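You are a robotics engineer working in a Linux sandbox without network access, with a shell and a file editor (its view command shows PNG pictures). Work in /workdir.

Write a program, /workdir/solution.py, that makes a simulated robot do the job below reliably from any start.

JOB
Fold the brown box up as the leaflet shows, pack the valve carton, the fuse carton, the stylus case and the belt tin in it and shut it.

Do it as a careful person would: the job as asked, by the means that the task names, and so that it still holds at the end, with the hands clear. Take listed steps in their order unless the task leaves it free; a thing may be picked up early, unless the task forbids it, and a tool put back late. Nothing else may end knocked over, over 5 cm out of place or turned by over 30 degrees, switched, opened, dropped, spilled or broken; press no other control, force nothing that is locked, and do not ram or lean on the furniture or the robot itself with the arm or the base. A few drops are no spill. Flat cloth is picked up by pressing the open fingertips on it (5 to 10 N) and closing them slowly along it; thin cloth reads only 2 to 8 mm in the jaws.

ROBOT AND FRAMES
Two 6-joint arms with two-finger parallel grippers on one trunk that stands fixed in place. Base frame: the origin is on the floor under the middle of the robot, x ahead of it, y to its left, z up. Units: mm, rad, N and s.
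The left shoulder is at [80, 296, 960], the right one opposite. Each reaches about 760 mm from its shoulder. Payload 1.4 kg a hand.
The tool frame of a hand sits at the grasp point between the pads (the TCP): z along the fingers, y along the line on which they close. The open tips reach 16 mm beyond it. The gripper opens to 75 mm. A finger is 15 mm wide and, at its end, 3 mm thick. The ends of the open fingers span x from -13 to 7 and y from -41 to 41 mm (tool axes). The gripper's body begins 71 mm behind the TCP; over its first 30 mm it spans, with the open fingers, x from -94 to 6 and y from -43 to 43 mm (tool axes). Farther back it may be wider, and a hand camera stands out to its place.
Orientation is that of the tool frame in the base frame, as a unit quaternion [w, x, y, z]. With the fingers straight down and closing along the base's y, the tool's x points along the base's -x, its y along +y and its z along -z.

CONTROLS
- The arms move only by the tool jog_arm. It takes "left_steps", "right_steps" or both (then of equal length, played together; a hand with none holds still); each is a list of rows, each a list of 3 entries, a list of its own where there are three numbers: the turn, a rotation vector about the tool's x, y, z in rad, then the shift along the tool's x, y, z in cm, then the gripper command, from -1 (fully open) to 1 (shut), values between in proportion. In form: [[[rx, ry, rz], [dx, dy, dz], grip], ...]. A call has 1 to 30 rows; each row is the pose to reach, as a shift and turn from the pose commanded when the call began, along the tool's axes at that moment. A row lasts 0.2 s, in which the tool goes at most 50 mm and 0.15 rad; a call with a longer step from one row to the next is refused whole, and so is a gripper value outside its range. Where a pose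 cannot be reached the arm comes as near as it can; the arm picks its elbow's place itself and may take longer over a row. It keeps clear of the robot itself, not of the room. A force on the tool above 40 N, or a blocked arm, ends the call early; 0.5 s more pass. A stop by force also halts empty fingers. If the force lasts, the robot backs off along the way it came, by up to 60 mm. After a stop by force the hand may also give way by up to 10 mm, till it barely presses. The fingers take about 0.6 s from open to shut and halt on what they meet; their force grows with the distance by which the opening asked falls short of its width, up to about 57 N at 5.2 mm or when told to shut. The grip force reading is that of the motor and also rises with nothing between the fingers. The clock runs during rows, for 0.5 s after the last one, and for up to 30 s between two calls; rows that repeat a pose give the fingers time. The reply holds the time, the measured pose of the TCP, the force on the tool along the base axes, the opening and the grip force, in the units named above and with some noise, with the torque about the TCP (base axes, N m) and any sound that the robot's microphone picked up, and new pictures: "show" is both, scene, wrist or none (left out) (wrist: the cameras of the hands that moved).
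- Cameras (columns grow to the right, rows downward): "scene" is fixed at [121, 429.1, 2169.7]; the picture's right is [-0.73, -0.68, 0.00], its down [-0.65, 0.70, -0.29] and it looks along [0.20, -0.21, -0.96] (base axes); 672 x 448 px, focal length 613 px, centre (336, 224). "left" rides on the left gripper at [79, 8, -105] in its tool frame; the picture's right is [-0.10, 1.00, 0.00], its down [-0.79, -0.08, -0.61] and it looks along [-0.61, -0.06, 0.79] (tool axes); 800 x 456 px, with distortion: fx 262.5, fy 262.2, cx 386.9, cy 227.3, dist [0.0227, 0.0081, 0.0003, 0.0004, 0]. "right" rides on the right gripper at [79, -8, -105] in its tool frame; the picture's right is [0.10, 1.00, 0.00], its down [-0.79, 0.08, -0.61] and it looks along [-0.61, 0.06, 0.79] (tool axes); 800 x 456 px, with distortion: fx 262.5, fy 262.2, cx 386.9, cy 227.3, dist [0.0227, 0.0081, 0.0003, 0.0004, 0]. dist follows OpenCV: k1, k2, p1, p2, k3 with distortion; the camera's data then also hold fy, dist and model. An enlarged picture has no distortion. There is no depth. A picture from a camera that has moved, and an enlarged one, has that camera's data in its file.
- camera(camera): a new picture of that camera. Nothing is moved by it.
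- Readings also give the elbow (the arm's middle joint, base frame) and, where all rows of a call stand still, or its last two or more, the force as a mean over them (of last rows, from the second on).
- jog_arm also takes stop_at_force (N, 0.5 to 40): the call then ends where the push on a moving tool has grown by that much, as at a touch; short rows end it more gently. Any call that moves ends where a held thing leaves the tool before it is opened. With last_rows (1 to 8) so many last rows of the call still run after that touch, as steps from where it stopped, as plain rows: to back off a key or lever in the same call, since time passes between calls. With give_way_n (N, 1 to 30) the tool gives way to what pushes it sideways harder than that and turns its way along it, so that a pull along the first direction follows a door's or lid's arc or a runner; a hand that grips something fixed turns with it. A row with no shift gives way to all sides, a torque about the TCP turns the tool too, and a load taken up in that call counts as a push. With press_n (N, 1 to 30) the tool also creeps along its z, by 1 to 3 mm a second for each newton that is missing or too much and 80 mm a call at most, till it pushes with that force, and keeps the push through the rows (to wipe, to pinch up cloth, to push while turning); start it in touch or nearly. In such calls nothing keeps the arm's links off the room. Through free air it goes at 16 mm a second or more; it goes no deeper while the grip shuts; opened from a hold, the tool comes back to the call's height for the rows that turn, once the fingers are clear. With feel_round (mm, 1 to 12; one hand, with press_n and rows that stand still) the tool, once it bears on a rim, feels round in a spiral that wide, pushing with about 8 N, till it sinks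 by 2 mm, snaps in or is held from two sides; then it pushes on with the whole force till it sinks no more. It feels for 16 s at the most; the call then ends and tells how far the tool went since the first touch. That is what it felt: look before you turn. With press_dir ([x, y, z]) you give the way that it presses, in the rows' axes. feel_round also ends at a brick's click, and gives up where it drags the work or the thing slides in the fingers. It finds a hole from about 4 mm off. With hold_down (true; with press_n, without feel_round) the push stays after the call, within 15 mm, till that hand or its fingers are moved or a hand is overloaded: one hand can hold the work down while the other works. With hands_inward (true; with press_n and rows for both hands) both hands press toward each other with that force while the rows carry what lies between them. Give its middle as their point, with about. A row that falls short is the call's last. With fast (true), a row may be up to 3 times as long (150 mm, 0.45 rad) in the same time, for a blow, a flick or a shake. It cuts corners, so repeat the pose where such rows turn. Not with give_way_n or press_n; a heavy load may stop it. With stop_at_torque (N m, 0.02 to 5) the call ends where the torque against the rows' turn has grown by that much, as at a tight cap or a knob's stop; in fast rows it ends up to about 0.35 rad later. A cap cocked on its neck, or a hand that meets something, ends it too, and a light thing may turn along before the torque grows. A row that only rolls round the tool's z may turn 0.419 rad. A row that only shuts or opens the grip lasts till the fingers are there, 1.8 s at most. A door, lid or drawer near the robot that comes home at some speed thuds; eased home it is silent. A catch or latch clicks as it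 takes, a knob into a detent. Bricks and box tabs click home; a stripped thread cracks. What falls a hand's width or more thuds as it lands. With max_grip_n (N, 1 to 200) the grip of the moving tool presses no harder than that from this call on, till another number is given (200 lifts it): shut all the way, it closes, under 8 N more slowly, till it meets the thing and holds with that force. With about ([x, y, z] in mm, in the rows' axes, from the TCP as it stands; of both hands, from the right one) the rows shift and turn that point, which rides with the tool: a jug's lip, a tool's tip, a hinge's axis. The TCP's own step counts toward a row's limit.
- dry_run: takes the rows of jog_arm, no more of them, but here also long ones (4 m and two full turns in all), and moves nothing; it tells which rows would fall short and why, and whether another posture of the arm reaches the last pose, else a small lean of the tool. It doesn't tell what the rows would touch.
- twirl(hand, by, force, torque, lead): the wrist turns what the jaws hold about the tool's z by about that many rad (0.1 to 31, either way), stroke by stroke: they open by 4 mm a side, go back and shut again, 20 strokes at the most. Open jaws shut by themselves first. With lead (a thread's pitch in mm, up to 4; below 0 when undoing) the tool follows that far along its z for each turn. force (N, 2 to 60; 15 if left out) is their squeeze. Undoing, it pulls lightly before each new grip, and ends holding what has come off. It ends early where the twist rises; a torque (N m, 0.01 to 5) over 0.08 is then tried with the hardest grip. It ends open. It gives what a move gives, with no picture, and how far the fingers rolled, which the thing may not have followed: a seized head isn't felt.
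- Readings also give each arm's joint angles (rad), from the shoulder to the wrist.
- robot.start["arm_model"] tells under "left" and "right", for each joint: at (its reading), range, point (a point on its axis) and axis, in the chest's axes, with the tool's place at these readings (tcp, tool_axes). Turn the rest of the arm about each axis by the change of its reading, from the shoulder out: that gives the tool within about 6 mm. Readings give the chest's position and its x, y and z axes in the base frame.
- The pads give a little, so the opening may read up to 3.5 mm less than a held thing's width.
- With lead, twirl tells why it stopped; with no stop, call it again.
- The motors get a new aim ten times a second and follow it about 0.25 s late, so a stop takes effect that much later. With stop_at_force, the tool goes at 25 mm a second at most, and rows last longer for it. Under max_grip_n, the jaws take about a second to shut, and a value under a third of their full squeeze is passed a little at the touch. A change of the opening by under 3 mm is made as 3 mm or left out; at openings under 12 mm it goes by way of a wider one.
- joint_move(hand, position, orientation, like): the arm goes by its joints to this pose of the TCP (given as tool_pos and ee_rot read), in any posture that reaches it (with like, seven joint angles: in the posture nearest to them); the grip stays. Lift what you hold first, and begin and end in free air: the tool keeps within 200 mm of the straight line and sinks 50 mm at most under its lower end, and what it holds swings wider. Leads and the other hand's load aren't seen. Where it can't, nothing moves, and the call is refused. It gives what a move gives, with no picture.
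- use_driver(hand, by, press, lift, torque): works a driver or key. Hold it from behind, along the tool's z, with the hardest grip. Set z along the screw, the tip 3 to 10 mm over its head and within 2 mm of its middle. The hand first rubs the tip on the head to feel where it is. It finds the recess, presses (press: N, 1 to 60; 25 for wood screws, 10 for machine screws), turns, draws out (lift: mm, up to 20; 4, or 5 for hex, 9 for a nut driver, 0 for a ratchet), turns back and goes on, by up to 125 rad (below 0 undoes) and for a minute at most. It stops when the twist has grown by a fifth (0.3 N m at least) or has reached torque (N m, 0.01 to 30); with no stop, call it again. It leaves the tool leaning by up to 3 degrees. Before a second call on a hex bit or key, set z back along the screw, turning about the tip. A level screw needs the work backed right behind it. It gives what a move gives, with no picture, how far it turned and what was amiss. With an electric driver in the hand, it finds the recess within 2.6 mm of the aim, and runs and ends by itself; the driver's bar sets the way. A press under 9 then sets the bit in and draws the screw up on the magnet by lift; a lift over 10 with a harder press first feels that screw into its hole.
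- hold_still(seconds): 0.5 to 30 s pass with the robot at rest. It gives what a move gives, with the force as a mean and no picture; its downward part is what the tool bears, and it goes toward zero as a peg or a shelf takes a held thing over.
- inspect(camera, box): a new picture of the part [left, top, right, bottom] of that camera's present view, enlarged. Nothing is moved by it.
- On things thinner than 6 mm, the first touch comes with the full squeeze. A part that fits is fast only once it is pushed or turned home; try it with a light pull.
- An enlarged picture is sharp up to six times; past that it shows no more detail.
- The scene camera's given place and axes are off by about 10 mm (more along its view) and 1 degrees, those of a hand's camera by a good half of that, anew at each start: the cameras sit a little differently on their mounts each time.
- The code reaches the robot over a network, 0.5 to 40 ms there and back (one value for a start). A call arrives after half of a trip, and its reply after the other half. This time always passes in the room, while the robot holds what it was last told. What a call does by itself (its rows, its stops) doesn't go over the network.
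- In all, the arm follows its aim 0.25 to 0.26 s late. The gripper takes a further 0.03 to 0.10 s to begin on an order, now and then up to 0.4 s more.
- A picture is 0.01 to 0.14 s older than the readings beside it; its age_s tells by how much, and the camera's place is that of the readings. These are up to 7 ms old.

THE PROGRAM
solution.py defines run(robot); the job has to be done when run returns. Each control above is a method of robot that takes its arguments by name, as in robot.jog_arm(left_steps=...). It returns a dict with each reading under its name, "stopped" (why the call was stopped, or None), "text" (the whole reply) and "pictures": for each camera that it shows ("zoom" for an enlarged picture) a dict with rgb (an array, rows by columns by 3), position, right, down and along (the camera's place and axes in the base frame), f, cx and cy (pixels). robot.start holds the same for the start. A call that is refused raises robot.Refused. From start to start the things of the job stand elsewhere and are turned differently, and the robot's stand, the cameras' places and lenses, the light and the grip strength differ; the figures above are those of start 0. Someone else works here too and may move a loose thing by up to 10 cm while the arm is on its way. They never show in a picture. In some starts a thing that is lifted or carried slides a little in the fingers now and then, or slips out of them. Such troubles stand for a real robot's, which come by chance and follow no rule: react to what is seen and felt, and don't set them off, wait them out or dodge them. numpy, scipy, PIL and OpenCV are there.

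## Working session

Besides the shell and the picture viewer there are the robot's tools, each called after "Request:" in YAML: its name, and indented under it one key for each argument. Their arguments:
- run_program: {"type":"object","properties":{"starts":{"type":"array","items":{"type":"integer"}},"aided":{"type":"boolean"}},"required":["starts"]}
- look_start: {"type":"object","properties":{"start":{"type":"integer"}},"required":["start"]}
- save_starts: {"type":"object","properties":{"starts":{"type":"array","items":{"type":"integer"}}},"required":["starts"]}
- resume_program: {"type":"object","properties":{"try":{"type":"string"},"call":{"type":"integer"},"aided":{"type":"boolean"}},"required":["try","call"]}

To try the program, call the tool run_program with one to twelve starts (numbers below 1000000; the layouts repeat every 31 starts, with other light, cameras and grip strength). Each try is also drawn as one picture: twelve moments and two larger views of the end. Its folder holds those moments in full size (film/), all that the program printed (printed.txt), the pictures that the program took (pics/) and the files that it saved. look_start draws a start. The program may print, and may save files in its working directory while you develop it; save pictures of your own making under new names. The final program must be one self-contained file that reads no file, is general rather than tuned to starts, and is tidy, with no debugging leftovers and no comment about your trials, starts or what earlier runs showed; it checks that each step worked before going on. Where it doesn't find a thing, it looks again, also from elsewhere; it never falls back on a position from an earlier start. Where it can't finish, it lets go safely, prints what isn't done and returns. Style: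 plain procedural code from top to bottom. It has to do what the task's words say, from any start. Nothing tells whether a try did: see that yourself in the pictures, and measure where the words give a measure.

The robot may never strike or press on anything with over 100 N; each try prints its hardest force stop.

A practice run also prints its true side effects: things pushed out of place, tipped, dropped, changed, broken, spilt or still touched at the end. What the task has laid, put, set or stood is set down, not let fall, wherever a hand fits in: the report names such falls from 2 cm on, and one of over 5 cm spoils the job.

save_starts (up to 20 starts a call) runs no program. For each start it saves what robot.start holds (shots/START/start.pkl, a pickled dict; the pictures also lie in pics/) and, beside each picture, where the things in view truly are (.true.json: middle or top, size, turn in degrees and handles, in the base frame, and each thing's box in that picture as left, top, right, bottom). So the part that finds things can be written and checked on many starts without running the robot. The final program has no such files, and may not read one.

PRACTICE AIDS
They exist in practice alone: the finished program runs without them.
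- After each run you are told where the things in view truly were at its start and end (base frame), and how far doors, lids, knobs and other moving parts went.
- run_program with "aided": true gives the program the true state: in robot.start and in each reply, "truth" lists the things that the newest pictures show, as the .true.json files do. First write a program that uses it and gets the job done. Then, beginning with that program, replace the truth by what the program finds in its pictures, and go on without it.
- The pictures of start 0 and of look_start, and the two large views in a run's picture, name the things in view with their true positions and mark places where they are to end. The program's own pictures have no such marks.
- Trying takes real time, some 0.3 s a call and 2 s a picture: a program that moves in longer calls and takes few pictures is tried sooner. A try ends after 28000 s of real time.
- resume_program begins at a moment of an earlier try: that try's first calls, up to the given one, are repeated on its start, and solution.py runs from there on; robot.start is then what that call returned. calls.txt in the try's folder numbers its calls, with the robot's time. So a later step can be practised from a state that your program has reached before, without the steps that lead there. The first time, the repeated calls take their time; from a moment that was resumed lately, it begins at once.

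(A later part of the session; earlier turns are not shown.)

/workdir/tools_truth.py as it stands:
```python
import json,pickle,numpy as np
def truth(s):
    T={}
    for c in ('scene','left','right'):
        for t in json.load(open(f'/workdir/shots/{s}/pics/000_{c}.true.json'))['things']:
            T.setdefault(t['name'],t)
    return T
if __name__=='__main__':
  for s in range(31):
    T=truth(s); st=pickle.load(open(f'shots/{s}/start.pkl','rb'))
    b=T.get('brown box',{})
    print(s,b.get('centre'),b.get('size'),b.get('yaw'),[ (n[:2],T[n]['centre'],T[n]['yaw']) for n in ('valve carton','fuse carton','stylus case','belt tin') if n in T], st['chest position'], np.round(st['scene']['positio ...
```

```bash
cd /workdir; sed -i "s/st\['scene'\]/st['pictures']['scene']/" tools_truth.py; python3 tools_truth.py; ls -R runs/003_start5; cat runs/003_start5/calls.txt
```

```text
0 [520.0, 294.0, 741.0] [193.0, 138.0, 3.0] 29.0 [('va', [431.0, -20.0, 762.0], -90.0), ('fu', [498.0, -52.0, 762.0], -105.0), ('st', [571.0, -24.0, 760.0], -84.0), ('be', [642.0, -62.0, 759.0], -96.0)] [-0.2, 0.0, 959.7] [ 121.  429. 2170.]
1 [474.0, 260.0, 741.0] [193.0, 138.0, 3.0] -11.0 [('va', [323.0, -82.0, 762.0], -84.0), ('fu', [393.0, -107.0, 762.0], -99.0), ('st', [463.0, -71.0, 760.0], -78.0), ('be', [538.0, -101.0, 759.0], -90.0)] [-0.0, -0.0, 960.1] [ 115. -516. 1628.]
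2 [432.0, 160.0, 741.0] [193.0, 138.0, 3.0] 8.0 [('va', [302.0, -117.0, 762.0], -84.0), ('fu', [371.0, -142.0, 762.0], -99.0), ('st', [442.0, -107.0, 760.0], -78.0), ('be', [516.0, -137.0, 759.0], -90.0)] [-0.0, -0.2, 960.0] [ 189.  -21. 1859.]
3 [390.0, 222.0, 741.0] [193.0, 138.0, 3.0] -18.0 [('va', [357.0, -269.0, 762.0], 7.0), ('fu', [381.0, -198.0, 762.0], -8.0), ('st', [345.0, -129.0, 760.0], 13.0), ('be', [374.0, -53.0, 759.0], 1.0)] [0.1, -0.2, 960.1] [ 116.  617. 1631.]
4 [544.0, 254.0, 741.0] [193.0, 138.0, 3.0] 30.0 [('va', [428.0, -56.0, 762.0], -118.0), ('fu', [472.0, -116.0, 762.0], -133.0), ('st', [550.0, -125.0, 760.0], -112.0), ('be', [596.0, -192.0, 759.0], -124.0)] [0.2, 0.1, 960.1] [  70.  289. 2165.]
5 [442.0, 9.0, 741.0] [193.0, 138.0, 3.0] -7.0 [('va', [548.0, -310.0, 762.0], 101.0), ('fu', [476.0, -291.0, 762.0], 86.0), ('st', [409.0, -332.0, 760.0], 107.0), ('be', [332.0, -309.0, 759.0], 95.0)] [-0.0, -0.3, 960.0] [ -53. -129. 2023.]
6 [475.0, 269.0, 741.0] [193.0, 138.0, 3.0] -13.0 [('va', [328.0, -46.0, 762.0], -86.0), ('fu', [397.0, -74.0, 762.0], -101.0), ('st', [469.0, -42.0, 760.0], -80.0), ('be', [542.0, -75.0, 759.0], -92.0)] [-0.2, 0.1, 959.9] [ 194.  299. 1824.]
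7 [497.0, 162.0, 741.0] [193.0, 138.0, 3.0] 1.0 [('va', [595.0, -106.0, 762.0], 97.0), ('fu', [525.0, -82.0, 762.0], 82.0), ('st', [455.0, -118.0, 760.0], 103.0), ('be', [380.0, -89.0, 759.0], 91.0)] [0.0, 0.0, 960.0] [ 138.   65. 1720.]
8 [425.0, 156.0, 741.0] [193.0, 138.0, 3.0] -23.0 [('va', [550.0, -174.0, 762.0], 110.0), ('fu', [476.0, -167.0, 762.0], 95.0), ('st', [416.0, -217.0, 760.0], 116.0), ('be', [336.0, -206.0, 759.0], 104.0)] [0.1, -0.0, 959.8] [ 232.  272. 1772.]
9 [482.0, 141.0, 741.0] [193.0, 138.0, 3.0] -2.0 [('va', [364.0, -198.0, 762.0], -78.0), ('fu', [436.0, -216.0, 762.0], -93.0), ('st', [502.0, -175.0, 760.0], -72.0), ('be', [580.0, -197.0, 759.0], -84.0)] [0.1, 0.1, 960.0] [ -29.  977. 1578.]
10 [431.0, 222.0, 741.0] [193.0, 138.0, 3.0] -14.0 [('va', [328.0, -103.0, 762.0], -89.0), ('fu', [395.0, -134.0, 762.0], -104.0), ('st', [468.0, -105.0, 760.0], -83.0), ('be', [540.0, -142.0, 759.0], -95.0)] [-0.0, 0.1, 959.9] [-392.  848. 2160.]
11 [476.0, 35.0, 741.0] [193.0, 138.0, 3.0] -13.0 [('va', [376.0, -237.0, 762.0], -108.0), ('fu', [430.0, -288.0, 762.0], -123.0), ('st', [508.0, -284.0, 760.0], -102.0), ('be', [565.0, -342.0, 759.0], -114.0)] [0.1, -0.0, 960.0] [ 206.  657. 1395.]
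12 [450.0, 280.0, 741.0] [193.0, 138.0, 3.0] -3.0 [('va', [303.0, -31.0, 762.0], -87.0), ('fu', [371.0, -60.0, 762.0], -102.0), ('st', [443.0, -29.0, 760.0], -81.0), ('be', [517.0, -63.0, 759.0], -93.0)] [-0.1, 0.1, 960.1] [  47.  169. 2187.]
13 [435.0, 200.0, 741.0] [193.0, 138.0, 3.0] 39.0 [('va', [363.0, -157.0, 762.0], -87.0), ('fu', [432.0, -186.0, 762.0], -102.0), ('st', [503.0, -155.0, 760.0], -81.0), ('be', [577.0, -189.0, 759.0], -93.0)] [0.1, 0.0, 960.1] [ 273.  391. 1751.]
14 [387.0, 265.0, 741.0] [193.0, 138.0, 3.0] -10.0 [('va', [322.0, -25.0, 762.0], -101.0), ('fu', [382.0, -69.0, 762.0], -116.0), ('st', [459.0, -56.0, 760.0], -95.0), ('be', [522.0, -106.0, 759.0], -107.0)] [-0.0, 0.0, 959.9] [ 115. -209. 1820.]
15 [505.0, 92.0, 741.0] [193.0, 138.0, 3.0] 29.0 [('va', [640.0, -262.0, 762.0], 95.0), ('fu', [571.0, -235.0, 762.0], 80.0), ('st', [500.0, -268.0, 760.0], 101.0), ('be', [426.0, -237.0, 759.0], 89.0)] [0.2, -0.1, 959.9] [ 139. -178. 1797.]
16 [440.0, 136.0, 741.0] [193.0, 138.0, 3.0] 15.0 [('va', [369.0, -139.0, 762.0], -86.0), ('fu', [438.0, -166.0, 762.0], -101.0), ('st', [510.0, -134.0, 760.0], -80.0), ('be', [584.0, -167.0, 759.0], -92.0)] [0.1, -0.0, 960.0] [ 236. -102. 1713.]
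17 [508.0, 149.0, 741.0] [193.0, 138.0, 3.0] 14.0 [('va', [352.0, -202.0, 762.0], -82.0), ('fu', [423.0, -225.0, 762.0], -97.0), ('st', [491.0, -188.0, 760.0], -76.0), ('be', [567.0, -215.0, 759.0], -88.0)] [-0.1, 0.1, 960.2] [ 180. -523. 1688.]
18 [387.0, 125.0, 741.0] [193.0, 138.0, 3.0] -5.0 [('va', [657.0, -267.0, 762.0], 91.0), ('fu', [589.0, -236.0, 762.0], 76.0), ('st', [516.0, -266.0, 760.0], 97.0), ('be', [444.0, -230.0, 759.0], 85.0)] [-0.1, -0.0, 960.1] [ 173.  775. 1417.]
19 [379.0, 262.0, 741.0] [193.0, 138.0, 3.0] 21.0 [('va', [489.0, -73.0, 762.0], 98.0), ('fu', [418.0, -51.0, 762.0], 83.0), ('st', [350.0, -88.0, 760.0], 104.0), ('be', [274.0, -61.0, 759.0], 92.0)] [-0.0, -0.1, 960.1] [ 169.  873. 1445.]
20 [463.0, 122.0, 741.0] [193.0, 138.0, 3.0] -25.0 [('va', [359.0, -190.0, 762.0], -88.0), ('fu', [427.0, -220.0, 762.0], -103.0), ('st', [499.0, -190.0, 760.0], -82.0), ('be', [572.0, -225.0, 759.0], -94.0)] [-0.1, 0.2, 959.9] [ 232.  716. 1440.]
21 [483.0, 174.0, 741.0] [193.0, 138.0, 3.0] 13.0 [('va', [644.0, -190.0, 762.0], 106.0), ('fu', [571.0, -177.0, 762.0], 90.0), ('st', [508.0, -223.0, 760.0], 112.0), ('be', [429.0, -206.0, 759.0], 99.0)] [-0.0, 0.1, 960.1] [ 277.  607. 1632.]
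22 [507.0, 144.0, 741.0] [193.0, 138.0, 3.0] -23.0 [('va', [597.0, -176.0, 762.0], 85.0), ('fu', [533.0, -139.0, 762.0], 70.0), ('st', [458.0, -160.0, 760.0], 91.0), ('be', [390.0, -116.0, 759.0], 79.0)] [-0.1, 0.1, 959.9] [  34. -232. 2146.]
23 [438.0, 115.0, 741.0] [193.0, 138.0, 3.0] 24.0 [('va', [326.0, -165.0, 762.0], -92.0), ('fu', [392.0, -200.0, 762.0], -107.0), ('st', [466.0, -175.0, 760.0], -86.0), ('be', [536.0, -215.0, 759.0], -98.0)] [0.0, -0.0, 960.0] [ 216. -266. 1807.]
24 [513.0, 82.0, 741.0] [193.0, 138.0, 3.0] 11.0 [('va', [443.0, -376.0, 762.0], 5.0), ('fu', [470.0, -306.0, 762.0], -11.0), ('st', [437.0, -235.0, 760.0], 11.0), ('be', [469.0, -161.0, 759.0], -2.0)] [0.0, 0.0, 959.9] [ 304.  -48. 1874.]
25 [397.0, 125.0, 741.0] [193.0, 138.0, 3.0] 6.0 [('va', [492.0, -175.0, 762.0], 110.0), ('fu', [418.0, -168.0, 762.0], 95.0), ('st', [359.0, -219.0, 760.0], 116.0), ('be', [279.0, -209.0, 759.0], 104.0)] [-0.1, -0.0, 960.1] [ 105.  816. 1370.]
26 [357.0, 230.0, 741.0] [193.0, 138.0, 3.0] -8.0 [('va', [281.0, -64.0, 762.0], -83.0), ('fu', [351.0, -88.0, 762.0], -98.0), ('st', [420.0, -52.0, 760.0], -77.0), ('be', [496.0, -81.0, 759.0], -89.0)] [0.1, -0.0, 960.1] [ 202.  -31. 1700.]
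27 [494.0, 203.0, 741.0] [193.0, 138.0, 3.0] -13.0 [('va', [421.0, -115.0, 762.0], -103.0), ('fu', [479.0, -161.0, 762.0], -118.0), ('st', [556.0, -151.0, 760.0], -97.0), ('be', [617.0, -204.0, 759.0], -109.0)] [-0.1, -0.1, 960.1] [  99.  228. 2178.]
28 [432.0, 262.0, 741.0] [193.0, 138.0, 3.0] -38.0 [('va', [362.0, -67.0, 762.0], -92.0), ('fu', [428.0, -102.0, 762.0], -107.0), ('st', [502.0, -76.0, 760.0], -86.0), ('be', [573.0, -116.0, 759.0], -98.0)] [-0.0, 0.0, 960.1] [ 263.  216. 1847.]
29 [519.0, 194.0, 741.0] [193.0, 138.0, 3.0] 20.0 [('va', [379.0, -152.0, 762.0], -80.0), ('fu', [451.0, -171.0, 762.0], -95.0), ('st', [518.0, -131.0, 760.0], -74.0), ('be', [595.0, -155.0, 759.0], -86.0)] [-0.0, 0.1, 959.8] [ 358.  171. 1764.]
30 [415.0, 112.0, 741.0] [193.0, 138.0, 3.0] -19.0 [('va', [325.0, -222.0, 762.0], -81.0), ('fu', [396.0, -244.0, 762.0], -96.0), ('st', [465.0, -206.0, 760.0], -75.0), ('be', [541.0, -233.0, 759.0], -87.0)] [-0.2, 0.0, 960.1] [-413. 1162. 1761.]
runs/003_start5:
calls.txt
film
film.png
pics
printed.txt
solution.py

runs/003_start5/film:
00_0s.png
01_0s.png
02_0s.png
03_0s.png
04_0s.png
05_0s.png
06_0s.png
07_0s.png
08_0s.png
09_0s.png
10_0s.png
11_0s.png

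runs/003_start5/pics:
000_left.json
000_left.png
000_right.json
000_right.png
000_scene.json
000_scene.png
001_zoom.json
001_zoom.png
002_zoom.json
002_zoom.png
003_zoom.json
003_zoom.png
004_zoom.json
004_zoom.png
005_zoom.json
005_zoom.png
1 0.1 s inspect
2 0.1 s inspect
3 0.1 s inspect
4 0.1 s inspect
5 0.2 s inspect
```

```bash
cd /workdir; python3 -c "
from PIL import Image
ims=[Image.open(f'runs/003_start5/pics/00{i}_zoom.png') for i in (2,4,3,5)]
print(ims[0].size)
w,h=ims[0].size
im=Image.new('RGB',(w*2,h*2))
for i,a in enumerate(ims): im.paste(a,((i%2)*w,(i//2)*h))
im.save('pics/leaf.png')
"
```

```text
(672, 448)
```

View /workdir/pics/leaf.png

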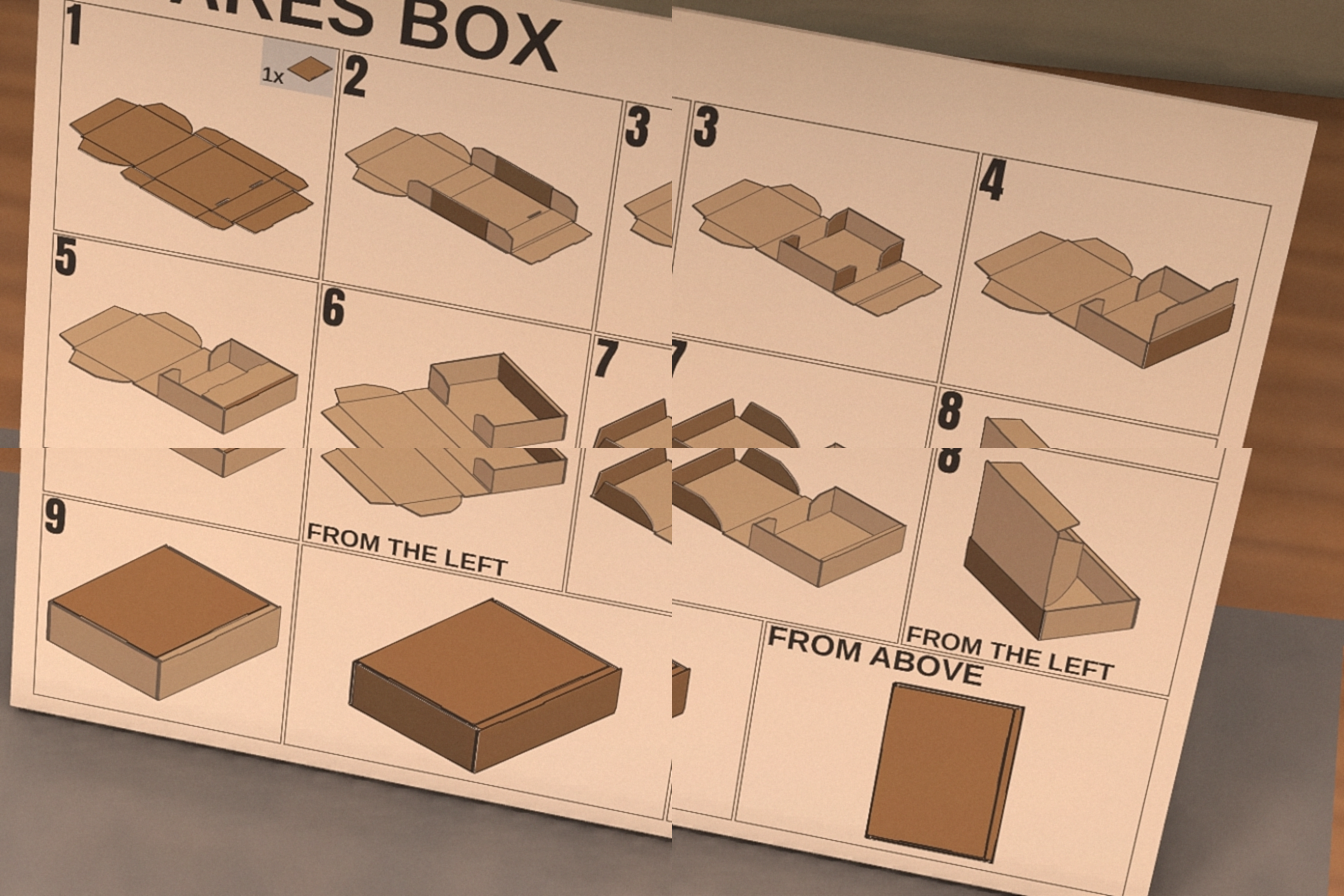

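View /workdir/runs/003_start5/film.png

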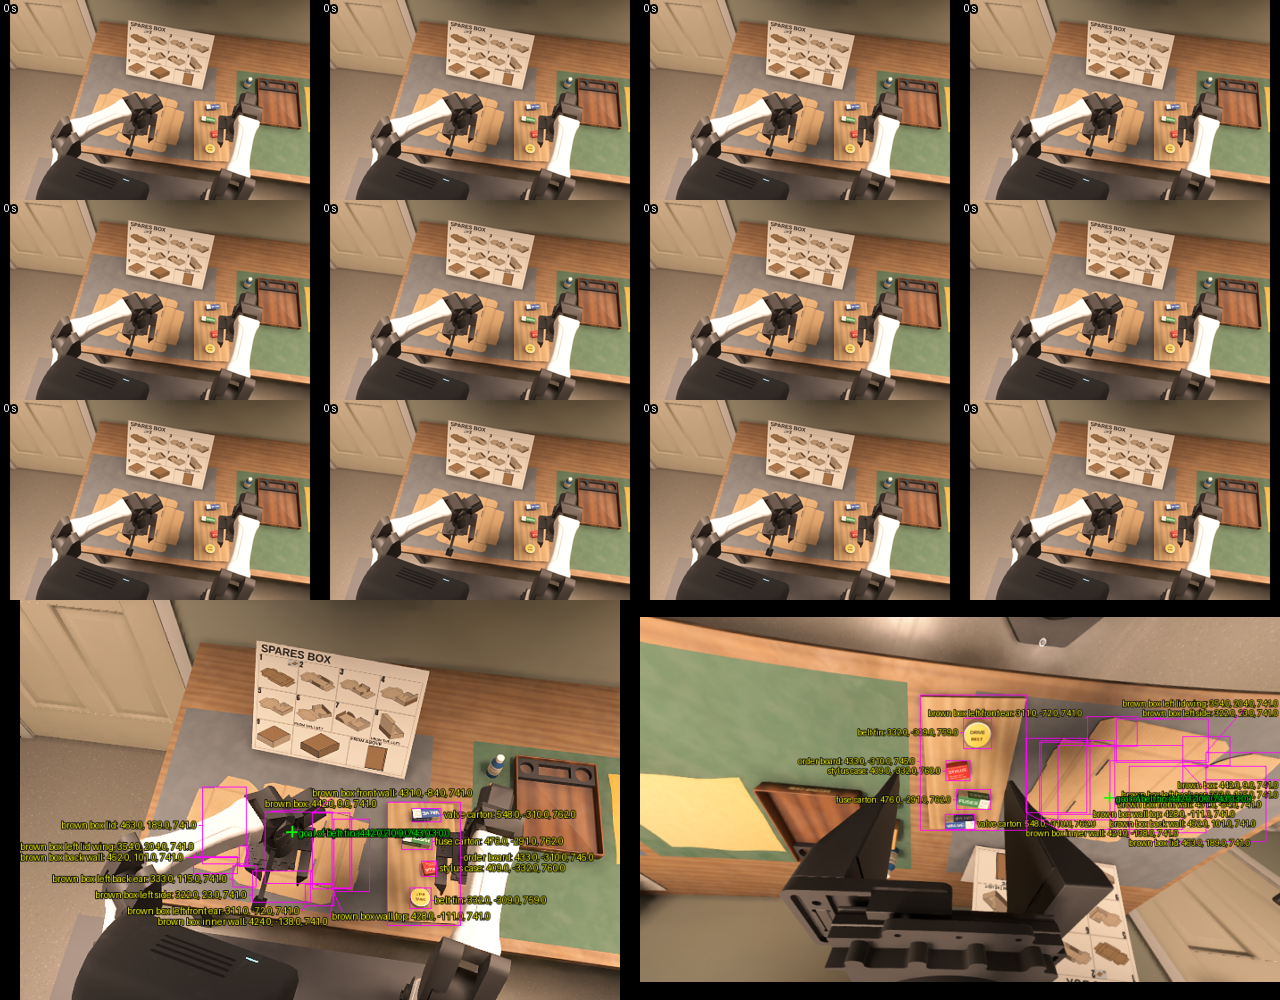

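```bash
cd /workdir; cat > geo.py <<'E'
from tools_truth import *
from collections import defaultdict
D=defaultdict(list)
for s in range(31):
    T=truth(s); b=T['brown box']; c=np.array(b['centre']); a=np.radians(b['yaw'])
    R=np.array([[np.cos(a),np.sin(a),0],[-np.sin(a),np.cos(a),0],[0,0,1]])
    for n,t in T.items():
        if n.startswith('brown box ') and 'pivot' in t:
            D[n].append(np.r_[R@(t['centre']-c),R@(t['pivot']-c),R@t['axis'],R@(t.get('handles',[c])[0]-c)])
        elif not n.startswith('brown') and n not in D and s<40: print(s,t); D[n]=[]
np.set_printoptions(precision=1,suppress=True,linewidth=200)
for n,v in D.items():
    if v: print(n,len(v),np.mean(v,0))
E
python3 geo.py; pip list 2>/dev/null; which gcc g++ cc ffmpeg
```

```text
0 {'name': 'valve carton', 'centre': [431.0, -20.0, 762.0], 'size': [68.0, 24.0, 24.0], 'yaw': -90.0, 'tilt': 0, 'foot_top_z': [750.0, 774.0], 'box': [359, 172, 385, 200]}
0 {'name': 'fuse carton', 'centre': [498.0, -52.0, 762.0], 'size': [68.0, 24.0, 24.0], 'yaw': -105.0, 'tilt': 0, 'foot_top_z': [750.0, 774.0], 'box': [346, 147, 375, 172]}
0 {'name': 'stylus case', 'centre': [571.0, -24.0, 760.0], 'size': [42.0, 30.0, 20.0], 'yaw': -84.0, 'tilt': 0, 'foot_top_z': [750.0, 770.0], 'box': [322, 138, 341, 159]}
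0 {'name': 'belt tin', 'centre': [642.0, -62.0, 759.0], 'size': [47.0, 47.0, 19.0], 'yaw': -96.0, 'tilt': 0, 'foot_top_z': [750.0, 769.0], 'box': [312, 111, 331, 131]}
1 {'name': 'putty tin', 'centre': [520.0, -325.0, 757.0], 'size': [40.0, 40.0, 34.0], 'yaw': -100.0, 'tilt': 0, 'foot_top_z': [740.0, 774.0]}
1 {'name': 'record brush', 'centre': [615.0, -325.0, 759.0], 'size': [80.0, 30.0, 38.0], 'yaw': -8.0, 'tilt': 0, 'foot_top_z': [740.0, 778.0], 'box': [481, 287, 505, 310]}
3 {'name': 'order board', 'centre': [365.0, -153.0, 745.0], 'size': [170.0, 310.0, 10.0], 'yaw': 1.0, 'tilt': 0, 'foot_top_z': [740.0, 750.0], 'box': [307, 128, 381, 224]}
12 {'name': 'wooden case', 'centre': [625.0, -440.0, 755.0], 'size': [210.0, 260.0, 30.0], 'yaw': -90.0, 'tilt': 0, 'foot_top_z': [740.0, 770.0], 'box': [416, 42, 533, 158]}
brown box left side 31 [-120.7    0.1    0.   -96.5   -0.1    0.     0.     1.     0.     0.     0.     0. ]
brown box left back ear 30 [-120.5   92.8    0.  -121.3   65.8    0.     1.    -0.     0.  -110.8  113.2    0. ]
brown box left front ear 31 [-120.5  -94.9    0.  -121.2  -65.5    0.    -1.     0.     0.  -110.9 -117.7    0. ]
brown box back wall 31 [-0.  93.2  0.   0.  69.1  0.   1.  -0.   0.   0.   0.   0. ]
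brown box left lid wing 20 [-110.   184.3    0.   -92.2  181.4    0.     0.     1.     0.  -124.3  195.4    0. ]
brown box front wall 31 [  0.  -93.3   0.   -0.1 -69.1   0.   -1.    0.    0.    0.    0.    0. ]
brown box wall top 31 [  -0.1 -120.6    0.    -0.1 -117.     0.    -1.     0.     0.     0.     0.     0. ]
brown box inner wall 30 [  -0.  -147.6    0.     0.  -123.7    0.    -1.     0.     0.     0.1 -163.2    0. ]
brown box lid 16 [ -0.  181.3   0.   -0.1 117.1   0.    1.   -0.    0.    0.    0.    0. ]
brown box right side 15 [120.5   0.    0.   96.5   0.1   0.   -0.   -1.    0.    0.    0.    0. ]
brown box right front ear 11 [ 120.4  -95.2    0.   121.3  -66.     0.    -1.     0.     0.   116.  -118.1    0. ]
brown box lid flap 1 [  1.9 265.4   0.    2.4 245.6   0.    1.   -0.    0.    2.  277.9   0. ]
brown box right back ear 3 [120.9  92.1   0.  121.6  64.9   0.    1.   -0.    0.  116.9 112.5   0. ]which: no gcc in (/usr/local/sbin:/usr/local/bin:/usr/sbin:/usr/bin:/sbin:/bin)
which: no g++ in (/usr/local/sbin:/usr/local/bin:/usr/sbin:/usr/bin:/sbin:/bin)
which: no cc in (/usr/local/sbin:/usr/local/bin:/usr/sbin:/usr/bin:/sbin:/bin)
which: no ffmpeg in (/usr/local/sbin:/usr/local/bin:/usr/sbin:/usr/bin:/sbin:/bin)
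```

```bash
cd /workdir; cat > solution.py <<'E'
import numpy as np, pickle
def run(robot):
    log=[]
    r=robot.jog_arm(left_steps=[[[0,0,0],[1.0*i,2.5*i,-0.5*i],-1] for i in range(1,11)],show='both')
    print(r['text']); print(r.keys())
    log.append(r)
    log.append(robot.inspect(camera='scene',box=[30,140,390,380]))
    for x in (40,150,260):
        for y in (140,215,290):
            log.append(robot.inspect(camera='scene',box=[x,y,x+120,y+80]))
    r=robot.dry_run(left_steps=[[[0,0,0],[-50,0,0],-1]])
    print(r)
    r=robot.jog_arm(left_steps=[[[0,0,0],[0,0,0],1]]*5,show='wrist'); log.append(r)
    print(r['text'])
    log.append(robot.inspect(camera='left',box=[300,120,500,340]))
    pickle.dump(log,open('log.pkl','wb'))
E
```

```text
(no output)
```

Request:
run_program:
  starts: [2]
  aided: true

```text
start 2: the program ran to its end; ended at 5 s after 14 calls; force stops 0; side effects: none; picture: runs/004_start2/film.png
truly, at the start (base frame, mm): brown box middle [432.0, 160.0, 741.0], turned 8.0 degrees; valve carton middle [302.0, -117.0, 762.0], turned -84.0 degrees; brown box inside top [432.0, 162.0, 743.0], turned 8.0 degrees; fuse carton middle [371.0, -142.0, 762.0], turned -99.0 degrees; stylus case middle [442.0, -107.0, 760.0], turned -78.0 degrees; belt tin middle [516.0, -137.0, 759.0], turned -90.0 degrees; brown box left side middle [313.0, 143.0, 741.0], turned to 0.0 degrees (shut 90.0, open 0.0); brown box left front ear middle [327.0, 49.0, 741.0], turned to -0.0 degrees (shut 90.0, open 0.0); brown box left back ear middle [300.0, 235.0, 741.0], turned to 0.0 degrees (shut 90.0, open 0.0); brown box front wall middle [446.0, 68.0, 741.0], turned to -0.0 degrees (shut 90.0, open 0.0); brown box wall top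 middle [449.0, 40.0, 741.0], turned to -0.0 degrees (shut 90.0, open 0.0); brown box back wall middle [419.0, 252.0, 741.0], turned to -0.0 degrees (shut 90.0, open 0.0); brown box inner wall middle [453.0, 14.0, 741.0], turned to -0.0 degrees (shut 90.0, open 0.0); brown box left lid wing middle [298.0, 327.0, 741.0], turned to 0.0 degrees (shut 90.0, open 0.0); putty tin middle [520.0, -375.0, 757.0], turned -100.0 degrees; brown box lid middle [407.0, 339.0, 741.0], turned to -0.0 degrees (shut 90.0, open 0.0)
truly, at the end (base frame, mm): brown box middle [432.0, 160.0, 741.0], turned 8.0 degrees; valve carton middle [302.0, -117.0, 762.0], turned -84.0 degrees; brown box inside top [432.0, 162.0, 743.0], turned 8.0 degrees; fuse carton middle [371.0, -142.0, 762.0], turned -99.0 degrees; stylus case middle [442.0, -107.0, 760.0], turned -78.0 degrees; belt tin middle [516.0, -137.0, 759.0], turned -90.0 degrees; brown box left lid wing middle [298.0, 327.0, 741.0], turned to 0.0 degrees (shut 90.0, open 0.0); putty tin middle [520.0, -375.0, 757.0], turned -100.0 degrees; brown box left back ear middle [300.0, 235.0, 741.0], turned to 0.0 degrees (shut 90.0, open 0.0); brown box lid flap middle [395.0, 422.0, 741.0], turned to 0.0 degrees (shut 90.0, open 0.0); brown box lid middle [407.0, 339.0, 741.0], turned to -0.0 degrees (shut 90.0, open 0.0); brown box back wall middle [419.0, 252.0, 741.0], turned to -0.0 degrees (shut 90.0, open 0.0); brown box left side middle [313.0, 143.0, 741.0], turned to 0.0 degrees (shut 90.0, open 0.0); wooden case middle [625.0, -540.0, 755.0], turned -90.0 degrees; record brush middle [615.0, -375.0, 759.0], turned -8.0 degrees; brown box right lid wing middle [515.0, 358.0, 741.0], turned to 0.0 degrees (shut 90.0, open 0.0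)
truly, parts that move: brown box left side turns from 90 (shut) to 0 (open) degrees: 0 at the start, 0 to 0 on the way, 0 at the end; brown box left front ear turns from 90 (shut) to 0 (open) degrees: -0 at the start, -0 to -0 on the way, -0 at the end; brown box left back ear turns from 90 (shut) to 0 (open) degrees: 0 at the start, 0 to 0 on the way, 0 at the end; brown box front wall turns from 90 (shut) to 0 (open) degrees: -0 at the start, -0 to -0 on the way, -0 at the end; brown box wall top turns from 90 (shut) to 0 (open) degrees: -0 at the start, -0 to -0 on the way, -0 at the end; brown box back wall turns from 90 (shut) to 0 (open) degrees: -0 at the start, -0 to -0 on the way, -0 at the end; brown box inner wall turns from 90 (shut) to 0 (open) degrees: -0 at the start, -0 to -0 on the way, -0 at the end; brown box left lid wing turns from 90 (shut) to 0 (open) degrees: 0 at the start, 0 to 0 on the way, 0 at the end
}, {'name': 'putty tin', 'centre': [520.0, -375.0, 757.0], 'size': [40.0, 40.0, 34.0], 'yaw': -100.0, 'tilt': 0, 'foot_top_z': [740.0, 774.0]}, {'name': 'brown box left back ear', 'centre': [300.0, 235.0, 741.0], 'handles': [[307.0, 256.0, 741.0]], 'moves': 'turns', 'axis': [0.99, 0.14, 0.0], 'pivot': [303.0, 208.0, 741.0], 'now': 0.0, 'shut_open': [90.0, 0.0]}, {'name': 'brown box lid flap', 'centre': [395.0, 422.0, 741.0], 'handles': [[393.0, 434.0, 741.0]], 'moves': 'turns', 'axis': [0.99, 0.14, 0.0], 'pivot': [398.0, 403.0, 741.0], 'now': 0.0, 'shut_open': [90.0, 0.0]}, {'name': 'brown box lid', 'centre': [407.0, 339.0, 741.0], 'moves': 'turns', 'axis': [0.99, 0.14, 0.0], 'pivot': [416.0, 276.0, 741.0], 'now': -0.0, 'shut_open': [90.0, 0.0]}, {'name': 'brown box back wall', 'centre': [419.0, 252.0, 741.0], 'moves': 'turns', 'axis': [0.99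, 0.14, 0.0], 'pivot': [423.0, 228.0, 741.0], 'now': -0.0, 'shut_open': [90.0, 0.0]}, {'name': 'brown box left side', 'centre': [313.0, 143.0, 741.0], 'moves': 'turns', 'axis': [-0.14, 0.99, 0.0], 'pivot': [337.0, 146.0, 741.0], 'now': 0.0, 'shut_open': [90.0, 0.0]}, {'name': 'wooden case', 'centre': [625.0, -540.0, 755.0], 'size': [210.0, 260.0, 30.0], 'yaw': -90.0, 'tilt': 0, 'foot_top_z': [740.0, 770.0]}, {'name': 'record brush', 'centre': [615.0, -375.0, 759.0], 'size': [80.0, 30.0, 38.0], 'yaw': -8.0, 'tilt': 0, 'foot_top_z': [740.0, 778.0]}, {'name': 'brown box right lid wing', 'centre': [515.0, 358.0, 741.0], 'handles': [[528.0, 371.0, 741.0]], 'moves': 'turns', 'axis': [0.14, -0.99, 0.0], 'pivot': [498.0, 352.0, 741.0], 'now': 0.0, 'shut_open': [90.0, 0.0]}], 'pictures': {}}
time: 5.0
left_tool_pos: [216.4, 363.9, 1026.2]
left_ee_rot: [0.002, 0.001, 1.0, -0.004]
left_contact_force: [0.2, -0.5, -0.8]
left_mean force: [0.68, -0.07, -0.17]
left_torque: [0.05, -0.02, 0.03]
left_finger_gap: 0.0
left_gripper_force: 34.1
left_joint angles: [-0.316, -0.218, 0.0, 1.834, 1.525, 1.562, -0.318]
left_elbow: [24.8, 287.8, 1218.1]
right_tool_pos: [325.3, -528.3, 953.3]
right_ee_rot: [-0.001, 0.002, 1.0, -0.014]
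right_contact_force: [0.8, 0.3, 0.1]
right_mean force: [0.0, 0.2, 0.04]
right_torque: [0.0, 0.01, 0.02]
right_finger_gap: 75.1
right_gripper_force: 0.1
right_joint angles: [-0.627, 0.424, 0.0, 1.415, 1.288, 1.593, -0.623]
right_elbow: [164.0, -375.0, 1201.1]
left joints allow a turn about the tool's z of: [0.349, -1.047]
chest position: [-0.0, -0.2, 960.0]
chest axes: [[1.0, 0.0, 0.0], [0.0, 1.0, 0.0], [0.0, 0.0, 1.0]]
```

```bash
cd /workdir; ls runs/004_start2 runs/004_start2/pics | head -50; cut -c1-400 runs/004_start2/printed.txt | head -50
```

```text
runs/004_start2:
calls.txt
film
film.png
log.pkl
pics
printed.txt
solution.py

runs/004_start2/pics:
000_left.json
000_left.png
000_right.json
000_right.png
000_scene.json
000_scene.png
001_left.json
001_left.png
001_scene.json
001_scene.png
002_zoom.json
002_zoom.png
003_zoom.json
003_zoom.png
004_zoom.json
004_zoom.png
005_zoom.json
005_zoom.png
006_zoom.json
006_zoom.png
007_zoom.json
007_zoom.png
008_zoom.json
008_zoom.png
009_zoom.json
009_zoom.png
010_zoom.json
010_zoom.png
011_zoom.json
011_zoom.png
013_left.json
013_left.png
014_zoom.json
014_zoom.png
time: 2.6
left_tool_pos: [216.6, 365.3, 1025.5]
left_ee_rot: [-0.002, 0.002, 1.0, -0.002]
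left_contact_force: [0.3, -0.3, 0.7]
left_torque: [0.09, -0.02, 0.02]
left_finger_gap: 75.1
left_gripper_force: 0.1
left_joint angles: [-0.316, -0.213, 0.0, 1.834, 1.525, 1.567, -0.318]
left_elbow: [26.0, 289.0, 1218.2]
left hand out of reach, approached as far as the arm can: row 10 (row 10: joint 4 at its end (1 is at the shoulder); short by 8.0 mm and 0.0 rad)
right_tool_pos: [325.3, -528.3, 953.3]
right_ee_rot: [-0.001, 0.002, 1.0, -0.014]
right_contact_force: [-1.0, -0.3, -0.2]
right_torque: [-0.02, 0.0, -0.02]
right_finger_gap: 75.1
right_gripper_force: 0.1
right_joint angles: [-0.627, 0.424, 0.0, 1.415, 1.288, 1.593, -0.623]
right_elbow: [164.0, -375.0, 1201.1]
left joints allow a turn about the tool's z of: [0.349, -1.047]
chest position: [-0.0, -0.2, 960.0]
chest axes: [[1.0, 0.0, 0.0], [0.0, 1.0, 0.0], [0.0, 0.0, 1.0]]
dict_keys(['stopped', 'text', 'time', 'left_tool_pos', 'left_ee_rot', 'left_contact_force', 'left_torque', 'left_finger_gap', 'left_gripper_force', 'left_joint angles', 'left_elbow', 'left hand out of reach, approached as far as the arm can', 'right_tool_pos', 'right_ee_rot', 'right_contact_force', 'right_torque', 'right_finger_gap', 'right_gripper_force', 'right_joint angles', 'right_elbow', "lef
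{'stopped': None, 'text': 'left hand would fall short: row 1 (row 1: joint 4 at its end (1 is at the shoulder); short by 370.0 mm and 0.0 rad; no clear posture reaches the last pose from here)', 'left hand would fall short': 'row 1 (row 1: joint 4 at its end (1 is at the shoulder); short by 370.0 mm and 0.0 rad; no clear posture reaches the last pose from here)', 'truth': [{'name': 'brown box', 'c
time: 5.0
left_tool_pos: [216.4, 363.9, 1026.2]
left_ee_rot: [0.002, 0.001, 1.0, -0.004]
left_contact_force: [0.2, -0.5, -0.8]
left_mean force: [0.68, -0.07, -0.17]
left_torque: [0.05, -0.02, 0.03]
left_finger_gap: 0.0
left_gripper_force: 34.1
left_joint angles: [-0.316, -0.218, 0.0, 1.834, 1.525, 1.562, -0.318]
left_elbow: [24.8, 287.8, 1218.1]
right_tool_pos: [325.3, -528.3, 953.3]
right_ee_rot: [-0.001, 0.002, 1.0, -0.014]
right_contact_force: [0.8, 0.3, 0.1]
right_mean force: [0.0, 0.2, 0.04]
right_torque: [0.0, 0.01, 0.02]
right_finger_gap: 75.1
right_gripper_force: 0.1
right_joint angles: [-0.627, 0.424, 0.0, 1.415, 1.288, 1.593, -0.623]
right_elbow: [164.0, -375.0, 1201.1]
left joints allow a turn about the tool's z of: [0.349, -1.047]
chest position: [-0.0, -0.2, 960.0]
chest axes: [[1.0, 0.0, 0.0], [0.0, 1.0, 0.0], [0.0, 0.0, 1.0]]
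```

View /workdir/runs/004_start2/pics/002_zoom.png

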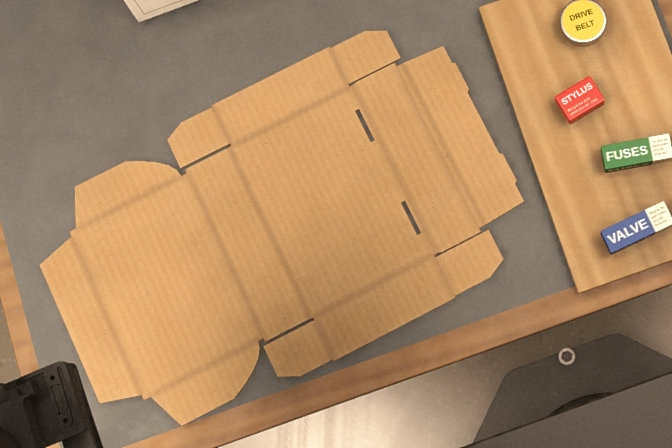

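```bash
cd /workdir; cat > rect0.py <<'E'
import pickle,numpy as np,cv2
log=pickle.load(open('runs/004_start2/log.pkl','rb'))
a=np.radians(8);c=np.array([432,160,742.7]);R=np.array([[np.cos(a),-np.sin(a),0],[np.sin(a),np.cos(a),0],[0,0,1]])
S=3
xs=np.arange(-180,180,1/S);ys=np.arange(310,-200,-1/S)
X,Y=np.meshgrid(xs,ys);P=np.stack([X,Y,0*X],-1)@R.T+c
out=np.zeros(X.shape+(3,),np.uint8)
for r in log[1:11]:
    p=r['pictures']['zoom'];d=P-p['position'];z=d@p['along']
    u=(d@p['right']/z*p['f']+p['cx']-.5).astype('f4');v=(d@p['down']/z*p['f']+p['cy']-.5).astype('f4')
    im=cv2.remap(p['rgb'],u,v,cv2.INTER_CUBIC);m=(u>2)&(v>2)&(u<669)&(v<445)
    out[m]=im[m]
cv2.imwrite('pics/rect_raw.png',out[...,::-1])
o=out.copy()
for x in range(-160,180,20):
    cv2.line(o,((x+180)*S,0),((x+180)*S,12),(255,255,255),1);cv2.putText(o,str(x),((x+180)*S-12,25),0,.4,(255,255,255))
for y in range(-180,310,20):
    cv2.line(o,(0,(310-y)*S),(12,(310-y)*S),(255,255,255),1);cv2.putText(o,str(y),(14,(310-y)*S+4),0,.4,(255,255,255))
cv2.imwrite('pics/rect.png',o[...,::-1])
E
python3 rect0.py
```

```text
(no output)
```

View /workdir/pics/rect.png

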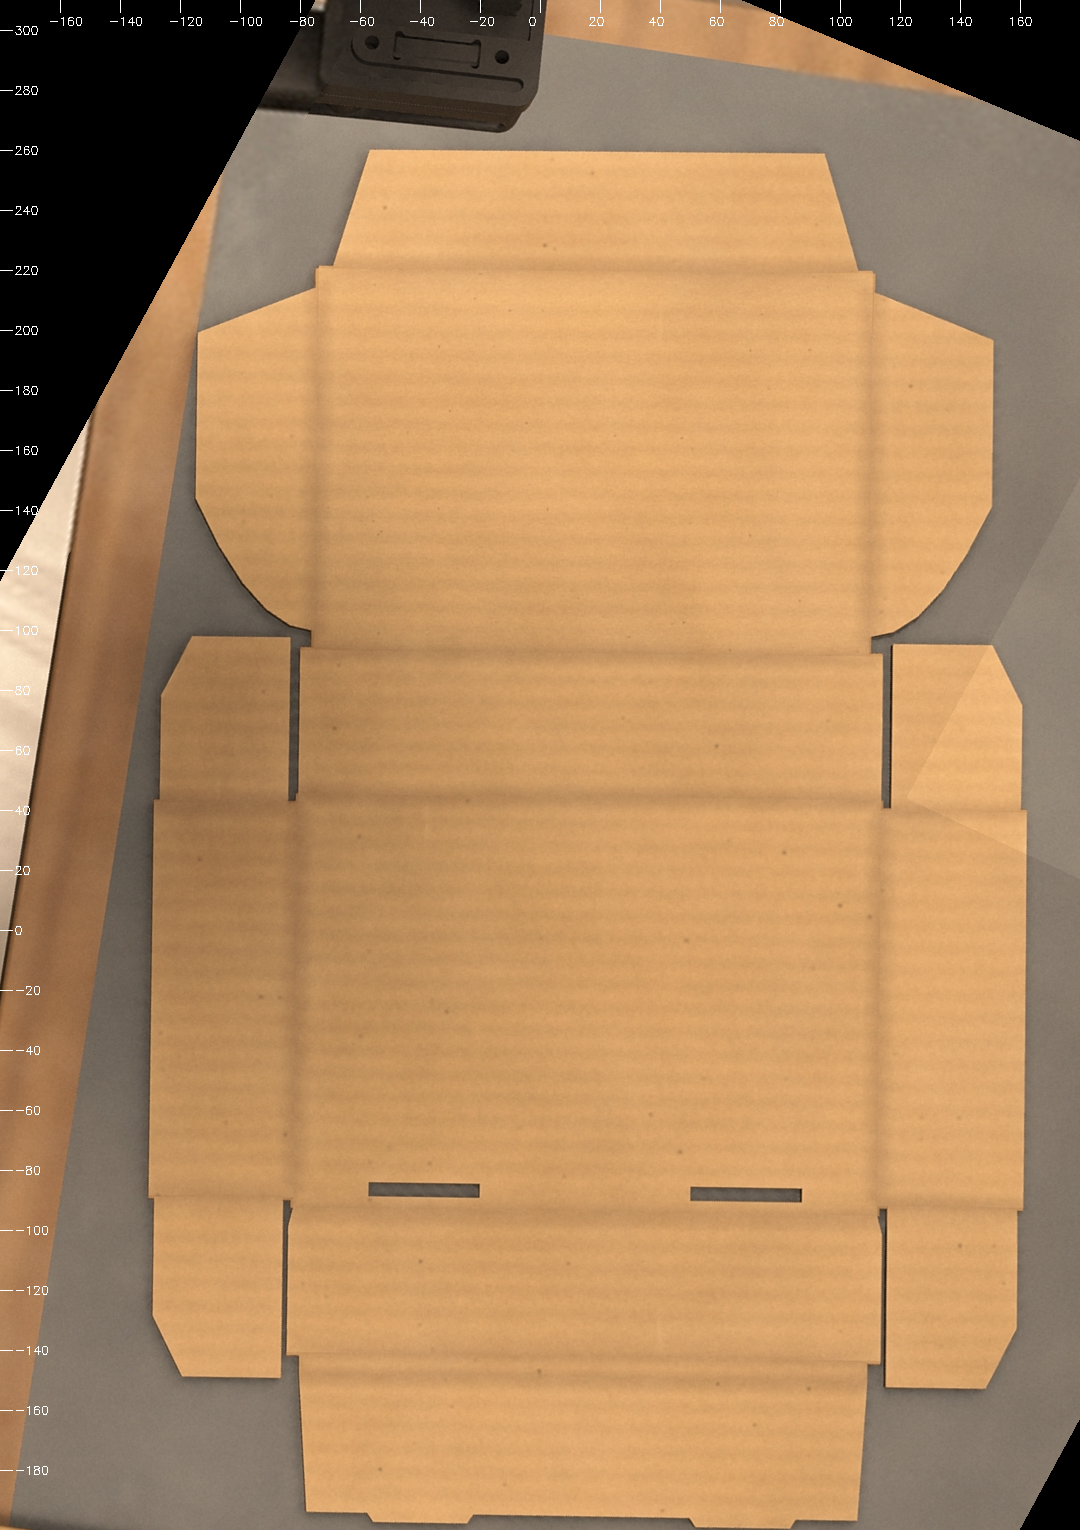

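View /workdir/runs/004_start2/pics/013_left.png

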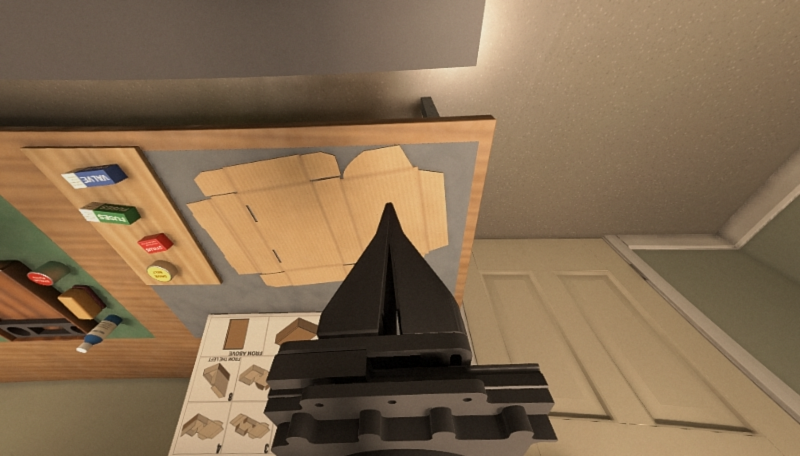

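```bash
cd /workdir; cat > fit0.py <<'E'
import numpy as np,cv2
from scipy.optimize import least_squares
im=cv2.imread('pics/rect_raw.png')
# symmetric pairs (left px, right px)
pairs={'side_b':((154,800),(1027,810)),'side_f':((149,1197),(1023,1210)),'bw_top':((300,648),(882,654)),'lid_top':((316,266),(875,272)),
'flap0':((333,266),(858,271)),'flap1':((370,150),(825,154)),'wing0':((316,288),(875,293)),'wing1':((198,333),(993,340)),'wing2':((196,498),(992,506)),
'wing6':((311,631),(871,637)),'bear0':((290,801),(891,808)),'bear1':((290,637),(892,645)),'bear2':((192,636),(992,646)),'bear3':((161,695),(1022,705)),
'fear0':((283,1200),(887,1208)),'fear1':((280,1378),(886,1387)),'fear2':((182,1376),(986,1389)),'fear3':((153,1316),(1016,1329)),
'fw1':((288,1227),(882,1233)),'fw2':((287,1355),(880,1364)),'iw0':((299,1356),(867,1364)),'iw1':((306,1511),(858,1520)),'tab0':((367,1513),(796,1520)),'tab1':((373,1522),(790,1529)),
'tab2':((467,1523),(696,1527)),'tab3':((473,1515),(690,1518)),'slot0':((369,1183),(802,1188)),'slot1':((479,1197),(691,1201))}
N=list(pairs);L=np.array([pairs[n][0] for n in N],float);Rr=np.array([pairs[n][1] for n in N],float)
def H(p,q):
    q=(q-[589,1003])/3*[1,-1];w=1+p[6]*1e-4*q[:,0]+p[7]*1e-4*q[:,1]
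    return np.c_[p[0]*q[:,0]+p[1]*q[:,1]+p[2],p[3]*q[:,0]+p[4]*q[:,1]+p[5]]/w[:,None]
def res(p):
    a,b=H(p,L),H(p,Rr);d=dict(zip(N,b))
    return np.r_[a[:,0]+b[:,0],a[:,1]-b[:,1],3*(d['side_b']-[144.5,65.8]),3*(d['side_f']-[144.5,-65.8]),3*(d['bw_top'][1]-117.1),3*(d['lid_top'][1]-245.9),3*(d['fw2'][1]+117)]
p=least_squares(res,[1,0,0,0,1,0,0,0]).x;print(p,np.abs(res(p)).max())
a,b=H(p,L),H(p,Rr)
for n,u,v in zip(N,a,b): print(n,np.round((v+u*[-1,1])/2,1))
print(np.round(H(p,np.array([(196,498),(218,545),(243,583),(266,609),(290,625),(311,631),(160,800),(154,1198),(292,1207)],float)),1))
E
python3 fit0.py
```

```text
[ 0.99202939 -0.01130188  0.63811204  0.01299952  0.99151683  0.17127831
  0.15481104 -0.51397638] 1.2066846825230755
side_b [144.8  65.8]
side_f [144.  -65.9]
bw_top [ 96.8 117.2]
lid_top [ 93.6 245.9]
flap0 [ 87.9 246. ]
flap1 [ 76.3 285.6]
wing0 [ 93.6 238.6]
wing1 [133. 223.]
wing2 [132.8 167.2]
wing6 [ 93.2 122.9]
bear0 [99.7 66. ]
bear1 [100.2 120.6]
bear2 [133.1 120.6]
bear3 [143.1 100.8]
fear0 [ 99.5 -66.1]
fear1 [  99.6 -124.5]
fear2 [ 132.1 -124.5]
fear3 [ 141.9 -104.9]
fw1 [ 97.8 -74.6]
fw2 [  97.5 -117. ]
iw0 [  93.4 -117.1]
iw1 [  90.5 -167.8]
tab0 [  70.3 -168.1]
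tab1 [  68.3 -171. ]
tab2 [  37.5 -170.9]
tab3 [  35.6 -168.1]
slot0 [ 71.4 -60. ]
slot1 [ 34.9 -64.4]
[[-132.6  167.2]
 [-125.   151.4]
 [-116.4  138.7]
 [-108.6  130.1]
 [-100.5  124.8]
 [ -93.4  122.9]
 [-142.8   65.8]
 [-142.3  -66.1]
 [ -96.6  -68.4]]
```

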